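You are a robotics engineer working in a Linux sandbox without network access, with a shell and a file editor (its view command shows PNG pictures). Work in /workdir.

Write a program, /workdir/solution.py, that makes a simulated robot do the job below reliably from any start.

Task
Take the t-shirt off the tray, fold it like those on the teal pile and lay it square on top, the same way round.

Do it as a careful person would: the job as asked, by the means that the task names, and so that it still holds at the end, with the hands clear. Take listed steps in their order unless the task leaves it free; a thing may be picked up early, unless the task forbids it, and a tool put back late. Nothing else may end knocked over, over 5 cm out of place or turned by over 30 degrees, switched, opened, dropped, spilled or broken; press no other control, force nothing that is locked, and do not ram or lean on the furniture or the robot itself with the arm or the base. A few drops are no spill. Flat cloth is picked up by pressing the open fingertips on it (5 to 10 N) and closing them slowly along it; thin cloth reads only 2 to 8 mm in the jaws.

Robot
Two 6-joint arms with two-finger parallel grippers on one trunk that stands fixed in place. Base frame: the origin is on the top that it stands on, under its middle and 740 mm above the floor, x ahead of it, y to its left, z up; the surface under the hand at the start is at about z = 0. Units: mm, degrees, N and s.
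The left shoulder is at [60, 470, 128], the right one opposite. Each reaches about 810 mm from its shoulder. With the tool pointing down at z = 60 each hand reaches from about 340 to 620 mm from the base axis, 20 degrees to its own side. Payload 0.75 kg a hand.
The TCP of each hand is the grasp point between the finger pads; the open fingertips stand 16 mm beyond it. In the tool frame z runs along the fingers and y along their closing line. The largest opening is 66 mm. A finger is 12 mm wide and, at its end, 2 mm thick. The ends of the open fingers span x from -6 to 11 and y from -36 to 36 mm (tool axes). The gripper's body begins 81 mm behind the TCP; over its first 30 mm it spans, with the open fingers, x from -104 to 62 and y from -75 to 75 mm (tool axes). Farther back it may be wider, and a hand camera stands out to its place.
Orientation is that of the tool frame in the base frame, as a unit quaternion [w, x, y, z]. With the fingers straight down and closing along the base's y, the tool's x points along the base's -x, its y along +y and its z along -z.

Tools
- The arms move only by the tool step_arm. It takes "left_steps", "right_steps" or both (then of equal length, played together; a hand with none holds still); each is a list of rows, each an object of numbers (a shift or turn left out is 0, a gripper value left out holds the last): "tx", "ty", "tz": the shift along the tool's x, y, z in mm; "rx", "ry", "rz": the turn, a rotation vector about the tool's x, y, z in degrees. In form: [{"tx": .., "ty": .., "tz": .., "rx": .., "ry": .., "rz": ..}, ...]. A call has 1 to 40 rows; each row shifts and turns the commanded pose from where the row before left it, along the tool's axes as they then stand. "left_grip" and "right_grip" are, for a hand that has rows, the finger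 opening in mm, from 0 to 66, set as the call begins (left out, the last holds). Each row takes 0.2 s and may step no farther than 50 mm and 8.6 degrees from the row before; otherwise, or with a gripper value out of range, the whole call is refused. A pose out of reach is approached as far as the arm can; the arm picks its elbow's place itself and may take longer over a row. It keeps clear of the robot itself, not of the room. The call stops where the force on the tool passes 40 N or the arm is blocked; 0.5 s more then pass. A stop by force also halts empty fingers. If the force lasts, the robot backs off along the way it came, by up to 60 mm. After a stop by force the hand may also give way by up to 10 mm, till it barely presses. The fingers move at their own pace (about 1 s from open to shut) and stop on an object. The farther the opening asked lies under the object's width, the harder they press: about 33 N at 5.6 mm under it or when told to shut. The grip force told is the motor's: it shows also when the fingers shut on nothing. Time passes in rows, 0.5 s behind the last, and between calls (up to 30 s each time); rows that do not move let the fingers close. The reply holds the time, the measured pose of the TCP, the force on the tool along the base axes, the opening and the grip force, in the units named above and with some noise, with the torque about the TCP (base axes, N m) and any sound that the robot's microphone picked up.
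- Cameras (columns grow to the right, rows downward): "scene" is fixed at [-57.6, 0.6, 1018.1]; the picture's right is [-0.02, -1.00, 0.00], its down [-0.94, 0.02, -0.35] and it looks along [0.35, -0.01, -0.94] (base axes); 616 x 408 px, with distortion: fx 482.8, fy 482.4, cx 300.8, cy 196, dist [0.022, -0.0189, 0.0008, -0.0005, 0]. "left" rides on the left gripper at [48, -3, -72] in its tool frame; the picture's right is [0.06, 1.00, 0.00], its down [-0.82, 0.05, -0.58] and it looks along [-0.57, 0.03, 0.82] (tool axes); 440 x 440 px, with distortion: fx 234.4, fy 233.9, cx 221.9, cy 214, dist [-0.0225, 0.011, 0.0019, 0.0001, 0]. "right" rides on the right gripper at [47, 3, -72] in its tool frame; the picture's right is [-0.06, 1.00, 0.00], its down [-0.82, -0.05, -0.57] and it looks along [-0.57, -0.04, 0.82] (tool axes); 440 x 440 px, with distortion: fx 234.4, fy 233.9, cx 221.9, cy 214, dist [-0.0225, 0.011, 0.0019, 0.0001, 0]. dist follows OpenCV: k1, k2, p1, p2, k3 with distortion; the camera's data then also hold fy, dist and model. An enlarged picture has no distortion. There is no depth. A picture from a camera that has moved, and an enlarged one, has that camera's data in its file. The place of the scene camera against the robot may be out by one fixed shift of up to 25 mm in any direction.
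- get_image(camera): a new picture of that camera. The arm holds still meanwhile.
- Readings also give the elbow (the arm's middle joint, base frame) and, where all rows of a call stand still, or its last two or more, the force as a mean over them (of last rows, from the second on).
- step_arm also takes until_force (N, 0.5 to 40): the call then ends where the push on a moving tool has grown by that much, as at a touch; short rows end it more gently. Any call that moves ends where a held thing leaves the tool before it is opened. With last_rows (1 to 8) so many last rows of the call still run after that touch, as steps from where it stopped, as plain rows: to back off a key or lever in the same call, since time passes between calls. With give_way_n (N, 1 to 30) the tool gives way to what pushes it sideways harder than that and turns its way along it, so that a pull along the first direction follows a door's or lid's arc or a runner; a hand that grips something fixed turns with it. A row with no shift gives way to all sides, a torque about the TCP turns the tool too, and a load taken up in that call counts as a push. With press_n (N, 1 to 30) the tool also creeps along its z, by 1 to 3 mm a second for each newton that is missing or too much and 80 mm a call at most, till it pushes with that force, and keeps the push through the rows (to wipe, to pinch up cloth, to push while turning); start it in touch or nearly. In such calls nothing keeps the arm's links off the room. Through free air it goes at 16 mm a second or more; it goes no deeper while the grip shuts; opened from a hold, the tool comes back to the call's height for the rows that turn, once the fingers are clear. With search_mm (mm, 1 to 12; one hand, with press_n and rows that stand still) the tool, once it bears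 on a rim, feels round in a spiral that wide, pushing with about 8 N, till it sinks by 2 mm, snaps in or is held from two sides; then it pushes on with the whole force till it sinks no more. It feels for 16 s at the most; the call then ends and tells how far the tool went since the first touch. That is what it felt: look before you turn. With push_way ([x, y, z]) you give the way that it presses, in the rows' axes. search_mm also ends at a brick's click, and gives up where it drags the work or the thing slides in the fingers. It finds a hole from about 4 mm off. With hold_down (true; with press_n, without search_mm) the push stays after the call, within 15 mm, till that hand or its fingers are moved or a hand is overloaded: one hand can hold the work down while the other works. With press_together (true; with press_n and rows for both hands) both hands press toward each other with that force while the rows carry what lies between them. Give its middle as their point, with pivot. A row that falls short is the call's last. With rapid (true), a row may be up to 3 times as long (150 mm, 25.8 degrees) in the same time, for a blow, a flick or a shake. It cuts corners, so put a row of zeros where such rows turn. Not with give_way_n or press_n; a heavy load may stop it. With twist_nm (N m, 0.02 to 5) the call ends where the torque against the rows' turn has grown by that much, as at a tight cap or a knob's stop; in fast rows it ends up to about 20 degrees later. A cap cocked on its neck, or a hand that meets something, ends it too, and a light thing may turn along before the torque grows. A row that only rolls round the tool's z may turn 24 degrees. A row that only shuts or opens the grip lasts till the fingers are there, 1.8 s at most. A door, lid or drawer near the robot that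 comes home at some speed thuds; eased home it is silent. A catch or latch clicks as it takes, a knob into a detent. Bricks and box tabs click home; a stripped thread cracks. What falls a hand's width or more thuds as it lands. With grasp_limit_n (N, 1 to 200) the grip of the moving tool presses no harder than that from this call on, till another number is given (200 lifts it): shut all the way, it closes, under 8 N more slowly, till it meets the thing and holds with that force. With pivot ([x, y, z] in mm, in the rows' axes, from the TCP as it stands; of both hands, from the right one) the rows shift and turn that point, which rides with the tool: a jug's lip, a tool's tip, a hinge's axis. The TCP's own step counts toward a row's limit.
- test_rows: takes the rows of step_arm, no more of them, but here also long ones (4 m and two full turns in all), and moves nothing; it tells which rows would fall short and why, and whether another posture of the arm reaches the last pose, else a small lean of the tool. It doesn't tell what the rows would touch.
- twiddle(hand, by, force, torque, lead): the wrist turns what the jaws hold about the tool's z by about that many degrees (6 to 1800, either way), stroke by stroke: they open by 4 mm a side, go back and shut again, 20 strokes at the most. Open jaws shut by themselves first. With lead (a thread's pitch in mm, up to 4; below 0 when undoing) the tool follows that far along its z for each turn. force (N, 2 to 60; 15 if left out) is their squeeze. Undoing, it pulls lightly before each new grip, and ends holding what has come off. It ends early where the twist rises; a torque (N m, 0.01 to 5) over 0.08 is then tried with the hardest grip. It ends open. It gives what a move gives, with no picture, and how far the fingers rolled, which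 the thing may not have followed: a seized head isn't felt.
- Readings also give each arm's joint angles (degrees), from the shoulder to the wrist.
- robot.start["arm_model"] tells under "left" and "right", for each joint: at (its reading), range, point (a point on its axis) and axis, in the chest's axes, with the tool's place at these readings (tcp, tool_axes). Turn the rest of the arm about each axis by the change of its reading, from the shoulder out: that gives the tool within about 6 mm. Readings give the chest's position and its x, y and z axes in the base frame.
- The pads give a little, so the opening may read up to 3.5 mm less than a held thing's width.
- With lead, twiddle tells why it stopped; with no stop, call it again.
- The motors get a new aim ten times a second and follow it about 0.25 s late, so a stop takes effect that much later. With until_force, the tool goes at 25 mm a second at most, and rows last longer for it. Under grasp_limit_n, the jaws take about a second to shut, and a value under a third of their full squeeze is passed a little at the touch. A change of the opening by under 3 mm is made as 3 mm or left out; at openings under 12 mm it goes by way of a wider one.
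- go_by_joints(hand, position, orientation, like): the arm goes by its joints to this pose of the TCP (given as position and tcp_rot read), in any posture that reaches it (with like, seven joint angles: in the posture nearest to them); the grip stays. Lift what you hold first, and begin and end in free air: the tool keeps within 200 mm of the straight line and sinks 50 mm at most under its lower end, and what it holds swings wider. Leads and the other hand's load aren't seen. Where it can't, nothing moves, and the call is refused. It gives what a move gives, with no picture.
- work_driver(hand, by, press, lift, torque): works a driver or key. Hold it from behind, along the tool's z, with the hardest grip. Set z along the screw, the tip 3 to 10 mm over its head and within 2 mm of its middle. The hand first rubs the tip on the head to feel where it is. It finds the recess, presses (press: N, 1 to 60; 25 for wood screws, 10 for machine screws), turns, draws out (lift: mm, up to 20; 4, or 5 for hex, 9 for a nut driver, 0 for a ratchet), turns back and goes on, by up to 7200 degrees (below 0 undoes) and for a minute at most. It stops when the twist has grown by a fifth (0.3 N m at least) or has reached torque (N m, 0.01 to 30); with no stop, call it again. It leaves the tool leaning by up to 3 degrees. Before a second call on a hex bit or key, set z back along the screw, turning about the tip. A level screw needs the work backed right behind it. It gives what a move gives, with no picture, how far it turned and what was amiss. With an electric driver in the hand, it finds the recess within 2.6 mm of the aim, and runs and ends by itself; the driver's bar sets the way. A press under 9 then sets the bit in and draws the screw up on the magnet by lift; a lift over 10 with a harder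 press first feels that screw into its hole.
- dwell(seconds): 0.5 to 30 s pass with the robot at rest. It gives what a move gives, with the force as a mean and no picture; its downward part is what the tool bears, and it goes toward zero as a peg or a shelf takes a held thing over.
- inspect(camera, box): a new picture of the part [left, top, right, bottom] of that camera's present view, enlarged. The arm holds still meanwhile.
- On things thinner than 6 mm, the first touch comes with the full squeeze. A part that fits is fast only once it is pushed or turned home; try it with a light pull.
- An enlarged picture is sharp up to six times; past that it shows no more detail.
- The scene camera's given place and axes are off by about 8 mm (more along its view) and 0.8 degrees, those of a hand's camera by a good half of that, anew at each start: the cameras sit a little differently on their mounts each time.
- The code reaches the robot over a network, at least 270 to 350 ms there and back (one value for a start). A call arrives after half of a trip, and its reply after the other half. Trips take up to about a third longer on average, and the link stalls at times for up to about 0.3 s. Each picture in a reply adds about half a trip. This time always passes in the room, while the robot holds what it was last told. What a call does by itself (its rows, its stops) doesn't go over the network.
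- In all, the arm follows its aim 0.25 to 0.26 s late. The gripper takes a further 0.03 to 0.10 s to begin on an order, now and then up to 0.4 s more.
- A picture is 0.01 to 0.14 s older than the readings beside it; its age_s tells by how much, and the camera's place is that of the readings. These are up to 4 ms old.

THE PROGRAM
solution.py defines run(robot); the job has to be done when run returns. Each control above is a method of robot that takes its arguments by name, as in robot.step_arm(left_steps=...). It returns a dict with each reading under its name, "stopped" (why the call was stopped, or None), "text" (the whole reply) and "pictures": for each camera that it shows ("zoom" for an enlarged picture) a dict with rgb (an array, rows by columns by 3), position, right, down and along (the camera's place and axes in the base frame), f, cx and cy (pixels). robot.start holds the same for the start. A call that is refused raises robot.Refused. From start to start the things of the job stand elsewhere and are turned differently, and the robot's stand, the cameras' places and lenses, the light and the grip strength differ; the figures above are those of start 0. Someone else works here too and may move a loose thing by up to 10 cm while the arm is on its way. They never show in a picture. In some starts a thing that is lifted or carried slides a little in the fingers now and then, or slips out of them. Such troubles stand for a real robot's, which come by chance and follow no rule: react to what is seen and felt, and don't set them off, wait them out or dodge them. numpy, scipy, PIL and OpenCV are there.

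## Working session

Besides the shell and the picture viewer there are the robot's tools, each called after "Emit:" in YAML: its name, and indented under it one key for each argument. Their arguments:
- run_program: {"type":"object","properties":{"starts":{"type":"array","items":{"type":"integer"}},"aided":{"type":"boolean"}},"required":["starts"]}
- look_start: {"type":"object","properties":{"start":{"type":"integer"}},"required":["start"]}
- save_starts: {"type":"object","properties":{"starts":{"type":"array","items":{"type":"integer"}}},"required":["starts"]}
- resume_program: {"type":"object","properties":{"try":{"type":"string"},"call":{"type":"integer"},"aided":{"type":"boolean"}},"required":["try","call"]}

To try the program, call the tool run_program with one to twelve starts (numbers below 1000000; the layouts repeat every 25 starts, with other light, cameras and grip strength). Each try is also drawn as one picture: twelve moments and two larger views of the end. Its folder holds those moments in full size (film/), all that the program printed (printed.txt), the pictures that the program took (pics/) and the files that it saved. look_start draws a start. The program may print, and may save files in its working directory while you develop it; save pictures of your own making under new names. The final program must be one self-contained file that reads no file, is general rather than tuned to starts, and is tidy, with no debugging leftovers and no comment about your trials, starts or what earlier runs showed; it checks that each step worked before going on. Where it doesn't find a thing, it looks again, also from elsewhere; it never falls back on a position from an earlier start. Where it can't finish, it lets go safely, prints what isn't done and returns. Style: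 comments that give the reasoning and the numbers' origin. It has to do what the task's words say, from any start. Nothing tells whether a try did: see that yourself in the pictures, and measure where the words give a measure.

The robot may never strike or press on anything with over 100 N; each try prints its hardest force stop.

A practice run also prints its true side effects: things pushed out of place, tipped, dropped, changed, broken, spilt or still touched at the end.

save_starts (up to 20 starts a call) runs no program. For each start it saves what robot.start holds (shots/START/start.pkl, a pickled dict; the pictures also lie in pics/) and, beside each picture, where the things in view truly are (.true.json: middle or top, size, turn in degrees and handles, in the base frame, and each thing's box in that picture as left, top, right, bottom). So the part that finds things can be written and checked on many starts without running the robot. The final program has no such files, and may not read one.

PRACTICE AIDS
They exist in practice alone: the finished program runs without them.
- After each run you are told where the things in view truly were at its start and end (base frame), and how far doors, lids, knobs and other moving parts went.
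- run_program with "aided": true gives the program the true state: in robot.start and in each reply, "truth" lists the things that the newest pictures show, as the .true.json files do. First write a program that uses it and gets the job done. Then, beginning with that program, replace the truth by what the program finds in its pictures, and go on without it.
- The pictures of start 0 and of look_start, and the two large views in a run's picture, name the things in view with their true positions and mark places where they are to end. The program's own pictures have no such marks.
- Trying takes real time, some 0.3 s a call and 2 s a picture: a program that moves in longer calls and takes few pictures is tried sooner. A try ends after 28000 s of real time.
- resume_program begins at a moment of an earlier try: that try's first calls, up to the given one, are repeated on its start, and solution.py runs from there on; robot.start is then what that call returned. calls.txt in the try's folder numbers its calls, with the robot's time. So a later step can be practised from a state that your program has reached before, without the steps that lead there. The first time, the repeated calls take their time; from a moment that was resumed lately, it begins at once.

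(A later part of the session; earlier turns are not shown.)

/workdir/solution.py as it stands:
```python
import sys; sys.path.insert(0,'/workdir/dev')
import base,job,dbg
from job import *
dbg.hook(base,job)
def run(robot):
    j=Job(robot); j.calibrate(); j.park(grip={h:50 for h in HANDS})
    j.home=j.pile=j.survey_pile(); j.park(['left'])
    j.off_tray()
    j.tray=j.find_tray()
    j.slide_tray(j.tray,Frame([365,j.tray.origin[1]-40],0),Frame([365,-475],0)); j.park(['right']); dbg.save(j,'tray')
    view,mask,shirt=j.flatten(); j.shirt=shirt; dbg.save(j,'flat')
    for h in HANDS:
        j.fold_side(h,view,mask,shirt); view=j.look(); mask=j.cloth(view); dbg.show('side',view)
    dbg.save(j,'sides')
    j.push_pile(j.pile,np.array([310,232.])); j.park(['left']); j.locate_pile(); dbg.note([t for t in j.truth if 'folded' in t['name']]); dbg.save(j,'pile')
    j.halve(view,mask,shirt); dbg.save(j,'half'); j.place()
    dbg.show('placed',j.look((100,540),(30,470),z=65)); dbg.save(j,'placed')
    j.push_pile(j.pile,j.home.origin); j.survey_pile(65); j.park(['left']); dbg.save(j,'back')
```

View /workdir/v1.png

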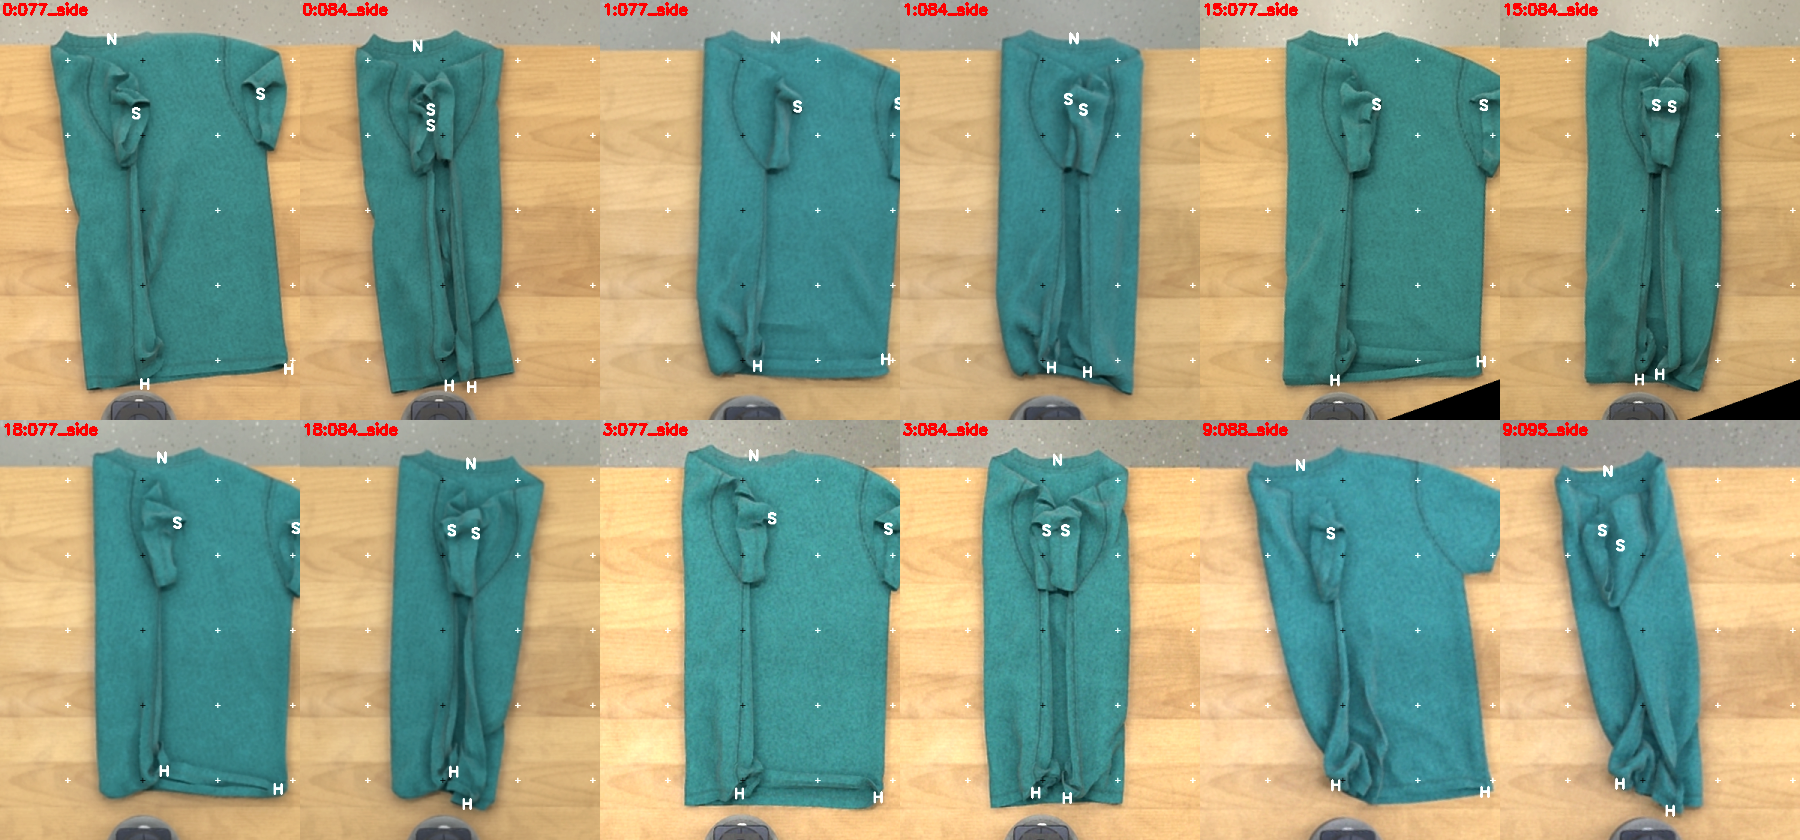

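View /workdir/v.png

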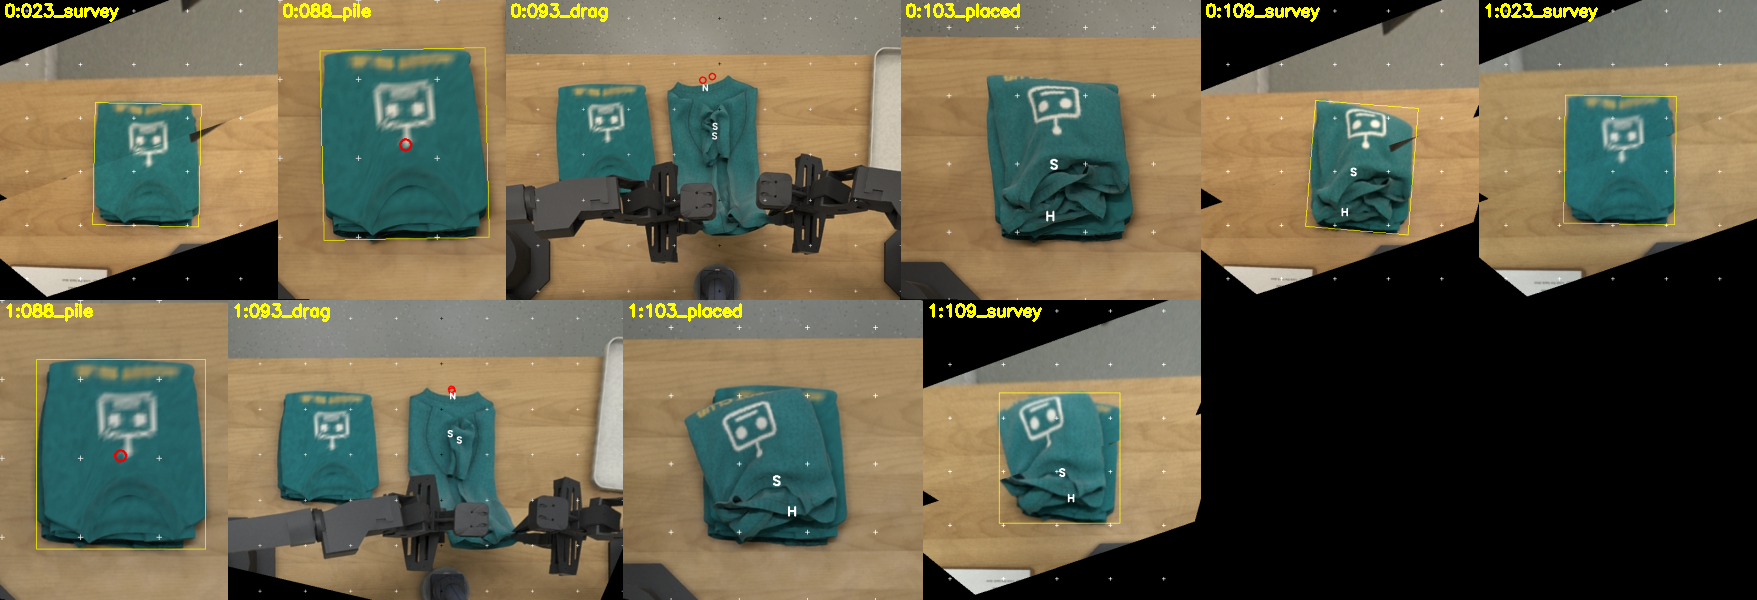

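```bash
cd /workdir && grep -h "pile\|folded" runs/021_start{0,1,15,18}/log.txt | grep -v CK | sed "s/'name': 'folded teal t-shirt', //g; s/'size[^y]*//g; s/, 'tilt[^}]*//g" | cut -c1-200; grep -A4 "CK sides" runs/021_start{0,3,9,15}/log.txt -h | grep -v CK | cut -c1-100; grep -h -B3 -A3 "side left" runs/021_start3/log.txt | cut -c1-200; grep -h -A5 "side right" runs/021_start3/log.txt | cut -c1-200
```

```text
[23 28s 25r] pile [312.9 575.5] -1.185266995575418 [227.4 197.8]
[88 233s 1047r] pile here [316.  239.4] 1.2060491623666678 [240.1 210.6]
[88 233s 1047r] [{'centre': [319.0, 239.0, 31.0], yaw': 94.0}, {'centre': [308.0, 243.0, 10.0], yaw': 93.0}]
[109 301s 1327r] pile [307.8 549.8] -4.653353301512041 [236.4 192.4]
[23 27s 25r] pile [322.  586.8] -0.8550988694696571 [239.1 207.7]
[88 236s 1030r] pile here [303.  248.5] 0.0 [240. 215.]
[88 236s 1030r] [{'centre': [312.0, 245.0, 31.0], yaw': 91.0}, {'centre': [304.0, 258.0, 10.0], yaw': 88.0}]
[109 304s 1350r] pile [325.5 595. ] 0.0 [243. 226.]
[23 27s 24r] pile [316.5 583. ] 0.0 [233. 198.]
[88 234s 1077r] pile here [311.4 236.7] 3.1798293084821694 [239.1 209.5]
[88 234s 1077r] [{'centre': [317.0, 241.0, 31.0], yaw': 94.0}, {'centre': [306.0, 246.0, 10.0], yaw': 93.0}]
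[23 29s 26r] pile [319.5 571.7] -5.1944299207873 [234.4 220.7]
[88 249s 1105r] pile here [310.  241.5] 0.0 [238. 214.]
[88 249s 1105r] [{'centre': [315.0, 244.0, 31.0], yaw': 93.0}, {'centre': [305.0, 253.0, 10.0], yaw': 90.0}]
[85 227s 1041r]    l [312.6 396.9  13.2] F[6.3 3.6 0.8] g66.1/0
[86 230s 1044r]    l [310.3 375.3 154.9] F[ 0.7 -0.8 -4.1] g66.1/0
[87 233s 1046r]    l [299.  536.7 232.7] F[-4.2 -2.2 -5.2] g66.1/0
[88 233s 1047r] pile here [316.  239.4] 1.2060491623666678 [240.1 210.6]
--
[85 228s 1049r]    l [312.3 422.5  15.4] F[-3.  -1.1  0.3] g66.0/0 stops so far: 1, the hardest at 4
--
[96 278s 1234r]    l [313.2 411.8  15.3] F[-2.4 -1.5 -1. ] g66.0/0 stops so far: 1, the hardest at 4
--
[85 228s 1071r]    l [311.9 397.9  15. ] F[5.6 4.  0.2] g65.9/0
[86 230s 1074r]    l [307.3 374.9 159.7] F[ 2.1 -0.3 -4.3] g65.9/0
[87 234s 1076r]    l [298.  537.2 236.3] F[-4.3 -0.9 -4.5] g65.9/0
[88 234s 1077r] pile here [311.4 236.7] 3.1798293084821694 [239.1 209.5]
[68 166s 833r]    l [300.4 539.7 232.7] F[-5.2 -2.6 -5.1] g40.0/0 r [ 297.8 -540.7  235.2] F[-5.2  1.6 -5.7] g40.2/0
[70 166s 835r] flatten 171758 whole 0.7869807138696776 [555. -16.] 180.38274209643515 hem 0.925013900034929 [np.float64(0.8428411418482691), np.float64(0.8768459542708231)] -179.84172358404388 print 0
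[70 166s 835r] CK flat call 70 {'own_corners': [[81, -186, 24], [73, 149, 18], [438, 156, 9], [437, -197, 30]], 'neck': [537, -17, -12], 'lies_open': 0.93, 'top_z': 30}
[70 166s 835r] side left {'left': array([112.9, 200.9]), 'right': array([459. , 164.1])}
[71 173s 840r]    l [440.6 187.8  13.4] F[ 1.4 -0.7  3.2] g34.0/0 r [ 96.5 140.5  11.9] F[0.9 2.9 7.9] g34.3/0
[72 175s 854r]    l [442.6 185.6   9.4] F[-3.2  4.3  9.2] g34.0/0 r [ 96.5 140.6  11.9] F[ 1.2  2.5 10.1] g34.3/0
[73 182s 890r]    l [442.8 184.3   9.5] F[-1.2  2.1  9.4] g5.1/8 r [ 96.  141.   12.1] F[0.7 7.5 8.9] g1.6/31
[77 193s 939r] side right {'right': array([117.1, 199.5]), 'left': array([462.9, 155.9])}
[78 199s 947r]    l [  92.4 -168.5   10.5] F[ 0.6 -3.4  3. ] g33.8/0 r [ 441.7 -219.2   16.7] F[2.  0.9 3.3] g33.6/0
[79 201s 961r]    l [  92.2 -172.     8.9] F[-0.9 11.2  6.6] g33.8/0 r [ 443.9 -215.8   11.1] F[-1.1 -2.2  8.7] g33.6/0
[80 208s 999r]    l [  91.5 -175.7    8.8] F[-0.8  9.6  9. ] g3.7/5 r [ 445.  -214.3   10.6] F[ 2.3 -0.3  8.1] g4.6/5
[81 211s 1017r]    l [ 84.1 -38.8  14.7] F[ 0.9 -4.1  2.9] g3.2/5 r [437.3 -27.8  15.4] F[-11.1 -13.5   4.2] g4.1/4
[82 213s 1029r]    l [ 84.1 -37.7  13.9] F[-1.   0.5  1.8] g30.4/0 r [439.2 -25.7  14.8] F[-2.1 -2.5  2.7] g30.1/0
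```

```bash
cd /workdir; ls; ls dev; wc -l dev/*.py solution.py; cat dev/base.py
```

```text
dev
m0.png
m1.png
m2.png
montage.py
pics
runs
shots
solution.py
start0
v.png
v1.png
__pycache__
base.py
calposes.py
caltest.py
caltest2.py
col.py
core.py
crop.py
dbg.py
fix1.pkl
fix12.pkl
fix13.pkl
fix15.pkl
fix18.pkl
fix21.pkl
fix22.pkl
fix24.pkl
fix28.pkl
fix3.pkl
fix7.pkl
fix9.pkl
job.py
pv.py
shape.py
sheet.py
t1.py
  328 dev/base.py
    4 dev/calposes.py
   29 dev/caltest.py
   14 dev/caltest2.py
   22 dev/col.py
  139 dev/core.py
   12 dev/crop.py
   45 dev/dbg.py
  295 dev/job.py
    8 dev/pv.py
   90 dev/shape.py
   17 dev/sheet.py
   11 dev/t1.py
   18 solution.py
 1032 total
import cv2
import numpy as np
from scipy import ndimage
from scipy.optimize import least_squares
from scipy.spatial.transform import Rotation

HANDS = ("left", "right")
SIDE = {"left": 1.0, "right": -1.0}
OTHER = {"left": "right", "right": "left"}
UP = np.array([0.0, 0.0, 1.0])
SHOULDER = {"left": np.array([60.0, 470.0, 128.0]), "right": np.array([60.0, -470.0, 128.0])}
UPPER_ARM, FOREARM, WRIST_TO_TCP = 306.0, 300.0, 200.0
TIP = np.array([2.5, 0.0, 16.0])


def note(*what):
    pass


def show(name, view, *marks, **more):
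    pass


class Trouble(Exception):
    """A step did not work; the caller lets go, looks again and retries."""


def unit(v):
    v = np.asarray(v, float)
    return v / max(np.linalg.norm(v), 1e-9)


def dist(a, b):
    return float(np.linalg.norm(np.asarray(a, float) - b))


def heading(v):
    return float(np.degrees(np.arctan2(v[1], v[0])))


def way(angle):
    return np.array([np.cos(np.radians(angle)), np.sin(np.radians(angle))])


def wrap(angle, period=360.0):
    return (angle + period / 2) % period - period / 2


def at(xy, z):
    return np.array([xy[0], xy[1], z], float)


def turn(vector):
    return Rotation.from_rotvec(vector).as_matrix()


def tool(yaw, tilt=0.0, forward=0.0):
    rot = turn(UP * np.radians(yaw)) @ turn([0, -np.radians(tilt), 0]) @ np.diag([-1.0, 1.0, -1.0])
    return turn([0, -np.radians(forward), 0]) @ rot


def bearing(hand, point):
    return heading(np.asarray(point, float)[:2] - SHOULDER[hand][:2])


def posture(hand, tcp, rot):
    wrist = tcp - WRIST_TO_TCP * rot[:, 2]
    span = wrist - SHOULDER[hand]
    stretch = np.linalg.norm(span)
    out = unit(span * [1, 1, 0])
    d = min(stretch, UPPER_ARM + FOREARM - 0.1)
    rise = np.arctan2(span[2], span @ out) + np.arccos((UPPER_ARM**2 + d * d - FOREARM**2) / (2 * UPPER_ARM * d))
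    elbow = SHOULDER[hand] + UPPER_ARM * (np.cos(rise) * out + np.sin(rise) * UP)
    fore, across = unit(wrist - elbow), np.cross(UP, out)
    axes = [(SHOULDER[hand], UP), (SHOULDER[hand], across), (elbow, across),
            (wrist, fore), (wrist, unit(np.cross(fore, rot[:, 2]))), (wrist, rot[:, 2])]
    return stretch, np.degrees(np.arccos(np.clip(fore @ rot[:, 2], -1, 1))), axes


def offset_pose(hand, tcp, rot, offsets):
    axes = posture(hand, tcp, rot)[2]
    shift = sum(o * np.cross(axis, tcp - point) for o, (point, axis) in zip(offsets, axes))
    return tcp + shift, turn(sum(o * axis for o, (_, axis) in zip(offsets, axes))) @ rot


def reaches(hand, tip, rot):
    stretch, bend, _ = posture(hand, tip - rot @ TIP, rot)
    return stretch < 588 and bend < 118


def leaned(hand, tip, rot):
    if reaches(hand, tip, rot):
        return rot
    axis = -np.cross(UP, unit((tip - SHOULDER[hand]) * [1, 1, 0]))
    for lean in np.arange(2.0, 100.0, 2.0):
        if reaches(hand, tip, turn(axis * np.radians(lean)) @ rot):
            lean = next(a for a in np.arange(lean - 1.75, lean + 0.1, 0.25)
                        if reaches(hand, tip, turn(axis * np.radians(a)) @ rot))
            return turn(axis * np.radians(lean)) @ rot
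    raise Trouble(f"the {hand} hand can't reach {np.round(tip)}")


def pinch_pose(hand, xy, yaw, least_tilt=0.0, hover=70.0):
    """Level fingertips, closing across yaw (or as near to that as the reach allows)."""
    out = bearing(hand, xy)
    off = wrap(yaw - out, 180)
    for share in np.linspace(1, 0, 11):
        for tilt in np.arange(least_tilt, 43, 3.0):
            rot = tool(out + off * share, tilt)
            if reaches(hand, at(xy, hover), rot):
                return rot
    return None


def project(cam, points):
    p = np.asarray(points, float) - cam["position"]
    depth = np.maximum(p @ cam["along"], 1.0)
    x, y = p @ cam["right"] / depth, p @ cam["down"] / depth
    if "dist" in cam:
        k1, k2, p1, p2, k3 = cam["dist"]
        r2 = np.minimum(x * x + y * y, 4.0)
        g = 1 + k1 * r2 + k2 * r2**2 + k3 * r2**3
        x, y = x * g + 2 * p1 * x * y + p2 * (r2 + 2 * x * x), y * g + p1 * (r2 + 2 * y * y) + 2 * p2 * x * y
    return np.stack([cam["f"] * x + cam["cx"], cam.get("fy", cam["f"]) * y + cam["cy"]], -1)


def shifted(cam, error):
    rot = turn(error[3:6])
    return dict(cam, position=cam["position"] + error[:3], **{k: rot @ cam[k] for k in ("right", "down", "along")})


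def fingertip_pixel(cam, tcp, rot):
    image = cv2.GaussianBlur(cam["rgb"], (0, 0), 1.0).astype(float)
    high, low = image.max(2), image.min(2)
    dark = (high < 0.5 * np.percentile(high, 75)) & (high - low < 0.38 * high + 3)
    dark = largest(ndimage.binary_opening(dark, np.ones((3, 3))))
    if dark.sum() < 500:
        return None
    pixels = np.argwhere(dark)[:, ::-1].astype(float)
    along = pixels @ unit(project(cam, tcp + 16 * rot[:, 2]) - project(cam, tcp - 20 * rot[:, 2]))
    return pixels[along > along.max() - 2].mean(0)


def largest(mask):
    labels, count = ndimage.label(mask)
    if count == 0:
        return mask
    return labels == 1 + np.argmax(np.bincount(labels.ravel())[1:])


class View:
    """Pictures redrawn from straight above on a level plane, one pixel a millimetre."""

    def __init__(self, cams, z, xs, ys, white):
        self.x0, self.y0 = xs[1], ys[1]
        self.x, self.y = np.meshgrid(np.arange(xs[1], xs[0], -1.0), np.arange(ys[1], ys[0], -1.0), indexing="ij")
        grid = np.stack([self.x, self.y, np.full_like(self.x, z)], -1)
        self.rgb = np.zeros(grid.shape, np.float32)
        self.seen = np.zeros(self.x.shape, bool)
        for cam in cams:
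            uv = project(cam, grid).astype(np.float32)
            rows, cols = cam["rgb"].shape[:2]
            new = (uv[..., 0] > 1) & (uv[..., 0] < cols - 2) & (uv[..., 1] > 1) & (uv[..., 1] < rows - 2) & ~self.seen
            self.rgb[new] = cv2.remap(cam["rgb"], uv[..., 0], uv[..., 1], cv2.INTER_LINEAR)[new] / white
            self.seen |= new
        self.classify()

    def classify(self):
        self.soft = cv2.GaussianBlur(self.rgb, (0, 0), 1.2) + 0.01
        r, g, b = np.moveaxis(self.soft, 2, 0)
        self.teal = (g > 1.25 * r) & (b > 1.15 * r) & self.seen

    def xy(self, pixels):
        pixels = np.asarray(pixels, float)
        return np.stack([self.x0 - pixels[..., 1], self.y0 - pixels[..., 0]], -1)

    def px(self, xy):
        xy = np.asarray(xy, float)
        return np.stack([self.y0 - xy[..., 1], self.x0 - xy[..., 0]], -1)

    def points(self, mask):
        return np.stack([self.x[mask], self.y[mask]], -1)

    def outline(self, mask):
        found = cv2.findContours(mask.astype(np.uint8), cv2.RETR_EXTERNAL, cv2.CHAIN_APPROX_NONE)[0]
        return self.xy(max(found, key=len)[:, 0])


class Rig:
    def __init__(self, robot):
        self.robot = robot
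        self.now = robot.start
        self.scene = robot.start["pictures"]["scene"]
        self.scene_error = np.zeros(6)
        self.offsets = {h: np.zeros(6) for h in HANDS}
        self.white = np.ones(3)
        self.aim, self.goal = {}, {}
        for hand in HANDS:
            self.adopt(hand)

    def call(self, name, **arguments):
        reply = getattr(self.robot, name)(**arguments)
        if "left_position" in reply:
            self.now = reply
        return reply

    def read(self, hand):
        w, x, y, z = self.now[hand + "_tcp_rot"]
        return np.array(self.now[hand + "_position"], float), Rotation.from_quat([x, y, z, w]).as_matrix()

    def where(self, hand):
        tcp, rot = offset_pose(hand, *self.read(hand), self.offsets[hand])
        return tcp + rot @ TIP, rot

    def adopt(self, hand):
        self.aim[hand], self.goal[hand] = self.read(hand), self.where(hand)

    def tip(self, hand):
        return self.goal[hand][0].copy()

    def gap(self, hand):
        return self.now[hand + "_finger_gap"]

    def plan(self, legs, step):
        hands = [h for h in HANDS if any(h in leg for leg in legs)]
        last, paths = dict(self.goal), {h: [] for h in hands}
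        for leg in legs:
            ends = {}
            for h in hands:
                tip, rot = leg.get(h, last[h])
                ends[h] = np.array(tip, float), last[h][1] if rot is None else rot

            def poses(share):
                found = {}
                for h in hands:
                    (p, rot), (q, end) = last[h], ends[h]
                    tip = p + (q - p) * share
                    rot = leaned(h, tip, rot @ turn(Rotation.from_matrix(rot.T @ end).as_rotvec() * share))
                    found[h] = offset_pose(h, tip - rot @ TIP, rot, -self.offsets[h])
                return found

            def cost(a, b):
                return max(max(dist(a[h][0], b[h][0]) / leg.get("step", step),
                               Rotation.from_matrix(a[h][1].T @ b[h][1]).magnitude() / np.radians(7.5)) for h in hands)

            shares = np.linspace(0, 1, 21)
            samples = [poses(s) for s in shares]
            spent = np.cumsum([0] + [cost(a, b) + 1e-6 for a, b in zip(samples, samples[1:])])
            count = max(leg.get("rows", 1), int(np.ceil(spent[-1] - 1e-3)))
            for share in np.interp(np.linspace(0, spent[-1], count + 1)[1:], spent, shares):
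                for h, pose in poses(share).items():
                    paths[h].append(pose)
            last.update(ends)
        return paths, last

    def move(self, *legs, grip=None, step=45.0, **options):
        legs = ({h: self.goal[h] for h in grip or ()} | legs[0],) + legs[1:] if legs else ({h: self.goal[h] for h in grip},)
        paths, ends = self.plan(legs, step)
        rows = {h: [] for h in paths}
        aim = dict(self.aim)
        for poses in zip(*paths.values()):
            parts = max(int(np.ceil(max(dist(aim[h][0], p) / 49.5, Rotation.from_matrix(aim[h][1].T @ r).magnitude()
                                        / np.radians(8.5), 0.1))) for h, (p, r) in zip(paths, poses))
            for h, (p, r) in zip(paths, poses):
                here, rot = aim[h]
                spin = Rotation.from_matrix(rot.T @ r).as_rotvec() / parts
                for _ in range(parts):
                    values = np.r_[rot.T @ (p - here) / parts, np.degrees(spin)]
                    rows[h].append(dict(zip(("tx", "ty", "tz", "rx", "ry", "rz"), map(float, values))))
                    rot = rot @ turn(spin)
                aim[h] = p, r
        for first in range(0, len(next(iter(rows.values()))), 40):
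            reply = self.call("step_arm", **{h + "_steps": r[first:first + 40] for h, r in rows.items()},
                              **{h + "_grip": float(g) for h, g in (grip or {}).items()}, **options)
            if reply["stopped"] or "out of reach" in reply["text"]:
                for h in paths:
                    self.adopt(h)
                raise Trouble(reply["stopped"] or "an arm fell short of its way")
        self.aim, self.goal = aim, ends

    def zoom(self, points):
        uv = project(shifted(self.scene, self.scene_error), points)
        size = self.scene["rgb"].shape[1::-1]
        low, high = np.clip(uv.min(0), 0, size), np.clip(uv.max(0), 0, size)
        if (high - low).min() < 20:
            return None
        return self.call("inspect", camera="scene", box=[int(v) for v in (*low, *high)])["pictures"]["zoom"]

    def hand_picture(self, hand):
        cam = self.call("get_image", camera=hand)["pictures"][hand]
        tcp, rot = self.read(hand)
        clear = int(project(cam, tcp + rot @ TIP)[1]) - 14
        true_tcp, true_rot = offset_pose(hand, tcp, rot, self.offsets[hand])
        fix = true_rot @ rot.T
        return dict(cam, rgb=cam["rgb"][:clear], position=true_tcp + fix @ (cam["position"] - tcp),
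                    **{k: fix @ cam[k] for k in ("right", "down", "along")})

    def look(self, xs=(-20, 640), ys=(-400, 470), z=4.0, tiles=1):
        cams = []
        for y0, y1 in zip(np.linspace(*ys, tiles + 1), np.linspace(*ys, tiles + 1)[1:]):
            cams.append(self.zoom([[x, y, z] for x in xs for y in (y0, y1)]))
        return View([shifted(c, self.scene_error) for c in cams if c], z, xs, ys, self.white)

    def calibrate(self):
        seen = []
        for x, y, z, tilt, yaw in ((400, 300, 40, 45, 90), (330, 150, 40, 45, 100), (230, 180, 40, 45, 110), (430, 120, 90, 70, 90),
                                   (440, 300, 100, 70, 90), (330, 250, 200, 70, 90)):
            self.move({h: ([x, SIDE[h] * y, z if h == "left" else max(z, 150)], tool(-SIDE[h] * yaw, tilt)) for h in HANDS},
                      {"rows": 1}, grip={h: 0 for h in HANDS})
            for h in HANDS:
                tcp, rot = self.read(h)
                tip = tcp + rot @ TIP
                cam = self.zoom([tip + [a, b, 0] for a in (-60, 60) for b in (-60, 60)])
                pixel = fingertip_pixel(cam, tcp, rot) if cam else None
                if pixel is not None:
                    lever = np.array([np.cross(axis, tip - point) for point, axis in posture(h, tcp, rot)[2]]).T
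                    seen.append((HANDS.index(h), cam, tip, lever, pixel))

        def misses(e):
            return np.array([(project(shifted(cam, e), tip + lever @ e[6 + 6 * i:12 + 6 * i]) - pixel)
                             * dist(tip, cam["position"]) / cam["f"] for i, cam, tip, lever, pixel in seen])

        spread = np.r_[[15.0] * 3, np.radians([0.6] * 3 + [0.5, 0.5, 0.5, 2, 2, 2] * 2)]
        fit = least_squares(lambda e: np.r_[misses(e).ravel(), e / spread], np.zeros(18), x_scale=spread, loss="soft_l1", f_scale=2.0)
        self.scene_error, self.offsets = fit.x[:6], {"left": fit.x[6:12], "right": fit.x[12:]}
        note("calibration", np.hypot(*misses(fit.x).T).round(1))
        for h in HANDS:
            self.goal[h] = self.where(h)
```

```bash
cd /workdir; cat dev/shape.py; cat dev/dbg.py; cat solution.py
```

```text
from base import *
from scipy.spatial import cKDTree

LENGTH, HALF = 503.0, 175.0
HALF_OUTLINE = [(13, 0, "collar"), (11, 30, "collar"), (0, 58, "collar"), (14, 77, "shoulder"), (53, 175, "sleeve"), (112, 268, "sleeve"),
                (215, 207, "sleeve"), (206, 180, "waist"), (LENGTH - 130, 176, "hip"), (LENGTH, 174, "hem"), (LENGTH, 0, None)]


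def pattern():
    rows = []
    for (u0, v0, name), (u1, v1, _) in zip(HALF_OUTLINE, HALF_OUTLINE[1:]):
        a, b = np.array([u0, v0]), np.array([u1, v1])
        count = round(dist(a, b) / 8)
        du, dv = unit(b - a)
        for share in (np.arange(count) + 0.5) / count:
            for side in (1, -1):
                rows.append(((a + (b - a) * share) * [1, side], np.array([-dv, du * side]), name, side))
    return [np.array(column) for column in zip(*rows)]


POINTS, NORMALS, PARTS, SIDES = pattern()


class Frame:
    def __init__(self, origin, angle):
        self.origin, self.angle = np.asarray(origin, float), angle
        self.axes = np.array([way(angle), way(angle + 90)])

    def xy(self, *uv):
        return self.origin + np.asarray(uv if len(uv) == 2 else uv[0], float) @ self.axes

    def uv(self, xy):
        return (np.asarray(xy, float) - self.origin) @ self.axes.T


class Outline:
    def __init__(self, view, mask):
        raw = view.outline(mask)
        self.points = ndimage.gaussian_filter1d(raw, 2, axis=0, mode="wrap")
        tangent = ndimage.gaussian_filter1d(raw, 4, axis=0, order=1, mode="wrap")
        normals = tangent[:, ::-1] * [1, -1] / np.maximum(np.linalg.norm(tangent, axis=1, keepdims=True), 1e-6)
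        self.normals = normals * np.sign(np.sum(normals * (raw - raw.mean(0))))
        self.tree = cKDTree(self.points)

    def agreement(self, points, normals, width):
        gaps, nearest = self.tree.query(points, distance_upper_bound=3 * width)
        nearest = np.minimum(nearest, len(self.points) - 1)
        facing = np.sum(normals * self.normals[nearest], -1)
        return np.exp(-0.5 * (gaps / width) ** 2) * np.clip((facing - 0.8) / 0.15, 0, 1), nearest

    def fit(self, parts, width=7.0):
        chosen = np.isin(PARTS, parts)
        points, normals = POINTS[chosen], NORMALS[chosen]
        z, n = points @ [1, 1j], normals @ [1, 1j]
        anchors = np.linspace(0, len(z) - 1, 14).astype(int)
        spin = (self.normals[::4] @ [1, 1j])[:, None] / n[anchors]
        shift = ((self.points[::4] @ [1, 1j])[:, None] - spin * z[anchors]).ravel()
        spin = spin.ravel()

        def plane(c):
            return np.stack([c.real, c.imag], -1)

        some = slice(None, None, 3)
        scores = self.agreement(plane(spin[:, None] * z[some] + shift[:, None]), plane(spin[:, None] * n[some]), 1.5 * width)[0].mean(1)
        best = None
        for k in np.argsort(-scores)[:40]:
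            frame = Frame(plane(shift[k]), np.degrees(np.angle(spin[k])))
            for w in width * np.array([2, 2, 1.5, 1.5, 1, 1, 1]):
                placed = frame.xy(points)
                weight, nearest = self.agreement(placed, normals @ frame.axes, w)
                across, arm = self.normals[nearest], placed - placed.mean(0)
                rows = np.c_[across, (arm[:, 0] * across[:, 1] - arm[:, 1] * across[:, 0]) / 100]
                miss = np.sum((self.points[nearest] - placed) * across, 1)
                step = np.linalg.solve(rows.T @ (rows * weight[:, None]) + 0.2 * np.eye(3), rows.T @ (miss * weight))
                centre = placed.mean(0)
                frame = Frame(centre + step[:2] + turn(UP * step[2] / 100)[:2, :2] @ (frame.origin - centre),
                              frame.angle + np.degrees(step[2] / 100))
            frame.match = self.agreement(frame.xy(POINTS), NORMALS @ frame.axes, width)[0]
            frame.score = frame.match[chosen].mean()
            if best is None or frame.score > best.score:
                best = frame
        return best


def matched(frame, part, side=None):
    return frame.match[(PARTS == part) & ((SIDES == side) | (side is None))].mean()


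TOP, BOTTOM = ("collar", "shoulder"), ("hip", "hem")
WHOLE = TOP + BOTTOM + ("waist",)
"""development hooks: logging, drawings, checkpoints"""
import os,time,pickle,glob,numpy as np,cv2
T0=time.time(); CUR=[None]
np.set_printoptions(precision=1,suppress=True,linewidth=200)
def start_no(): return int(os.getcwd().split('start')[-1].split('_')[0])
def note(*a):
    r=CUR[0]
    with open('log.txt','a') as f: print(f"[{r.n} {r.now['clock']:.0f}s {time.time()-T0:.0f}r]" if r else '',*a,file=f)
def show(name,view,*marks,lines=(),mask=None):
    os.makedirs('dbg',exist_ok=True); r=CUR[0]; stem=f'dbg/{r.n:03d}_{name}'
    im=view.rgb*(110/max(np.median(view.rgb[view.seen]),1e-3)); im=np.clip(im,0,255).astype(np.uint8).copy()
    pickle.dump(dict(rgb=np.clip(view.rgb*(1 if view.rgb.max()>20 else 100),0,255).astype(np.uint8),x0=view.x0,y0=view.y0,truth=r.truth,tips={h:r.tip(h) for h in r.goal},scale=1 if view.rgb.max()>20 else 100),open(stem+'.pkl','wb'))
    P=lambda p:tuple(int(v) for v in view.px(np.asarray(p,float)[:2]))
    for a in range(-100,700,100):
        for b in range(-600,900,100): cv2.drawMarker(im,P([a,b]),(255,255,255) if b else (0,0,0),0,6)
    if mask is not None: cv2.drawContours(im,cv2.findContours(mask.astype(np.uint8),cv2.RETR_EXTERNAL,1)[0],-1,(255,0,255),1)
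    for l in lines: cv2.polylines(im,[np.int32(view.px(np.asarray(l)[:,:2]).round())],True,(255,255,0),1)
    for m in marks: cv2.circle(im,P(m),7,(255,0,0),2)
    for t in r.truth or []:
        if t['name']=='teal t-shirt':
            for s,p in zip('HHSSN',t['own_corners']+[t['neck']]):
                if p[2]<70: cv2.putText(im,s,(P(p)[0]-6,P(p)[1]+6),0,.6,(255,255,255),2)
    cv2.imwrite(stem+'.png',im[:,:,::-1])
def hook(*mods):
    for m in mods: m.note=note; m.show=show
    Rig=mods[0].Rig; old=Rig.call; init=Rig.__init__
    def __init__(s,robot):
        s.n=0; s.truth=robot.start.get('truth'); CUR[0]=s; init(s,robot)
    def call(s,name,**k):
        r=old(s,name,**k); s.n+=1
        if r.get('truth'): s.truth=r['truth']
        if name=='step_arm':
            x=[l for l in r['text'].split('\n') if not l.startswith(('left_','right_','chest','clock')) and 'joints allow' not in l]
            note('  ',*[f"{h[0]} {s.where(h)[0]} F{np.array(r[h+'_contact_force'])} g{r[h+'_finger_gap']}/{r[h+'_finger_force']:.0f}" for h in ('left','right') if h+'_steps' in k],*x)
        return r
    Rig.__init__=__init__; Rig.call=call
def save(s,name):
    d={k:v for k,v in s.__dict__.items() if k!='robot'}; pickle.dump(d,open(f'st_{s.n}.pkl','wb')); note('CK',name,'call',s.n,truth(s))
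def restore(cls,robot,path):
    s=cls.__new__(cls); s.__dict__.update(pickle.load(open(path,'rb'))); s.robot=robot; CUR[0]=s
    if 'left_position' in robot.start: s.now=robot.start
    return s
def truth(s):
    t=[t for t in s.truth or [] if t['name']=='teal t-shirt']
    return str({k:t[0].get(k) for k in ('own_corners','neck','lies_open','top_z')}).replace('.0','') if t else ''
import sys; sys.path.insert(0,'/workdir/dev')
import base,job,dbg
from job import *
dbg.hook(base,job)
def run(robot):
    j=Job(robot); j.calibrate(); j.park(grip={h:50 for h in HANDS})
    j.home=j.pile=j.survey_pile(); j.park(['left'])
    j.off_tray()
    j.tray=j.find_tray()
    j.slide_tray(j.tray,Frame([365,j.tray.origin[1]-40],0),Frame([365,-475],0)); j.park(['right']); dbg.save(j,'tray')
    view,mask,shirt=j.flatten(); j.shirt=shirt; dbg.save(j,'flat')
    for h in HANDS:
        j.fold_side(h,view,mask,shirt); view=j.look(); mask=j.cloth(view); dbg.show('side',view)
    dbg.save(j,'sides')
    j.push_pile(j.pile,np.array([310,232.])); j.park(['left']); j.locate_pile(); dbg.note([t for t in j.truth if 'folded' in t['name']]); dbg.save(j,'pile')
    j.halve(view,mask,shirt); dbg.save(j,'half'); j.place()
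    dbg.show('placed',j.look((100,540),(30,470),z=65)); dbg.save(j,'placed')
    j.push_pile(j.pile,j.home.origin); j.survey_pile(65); j.park(['left']); dbg.save(j,'back')
```

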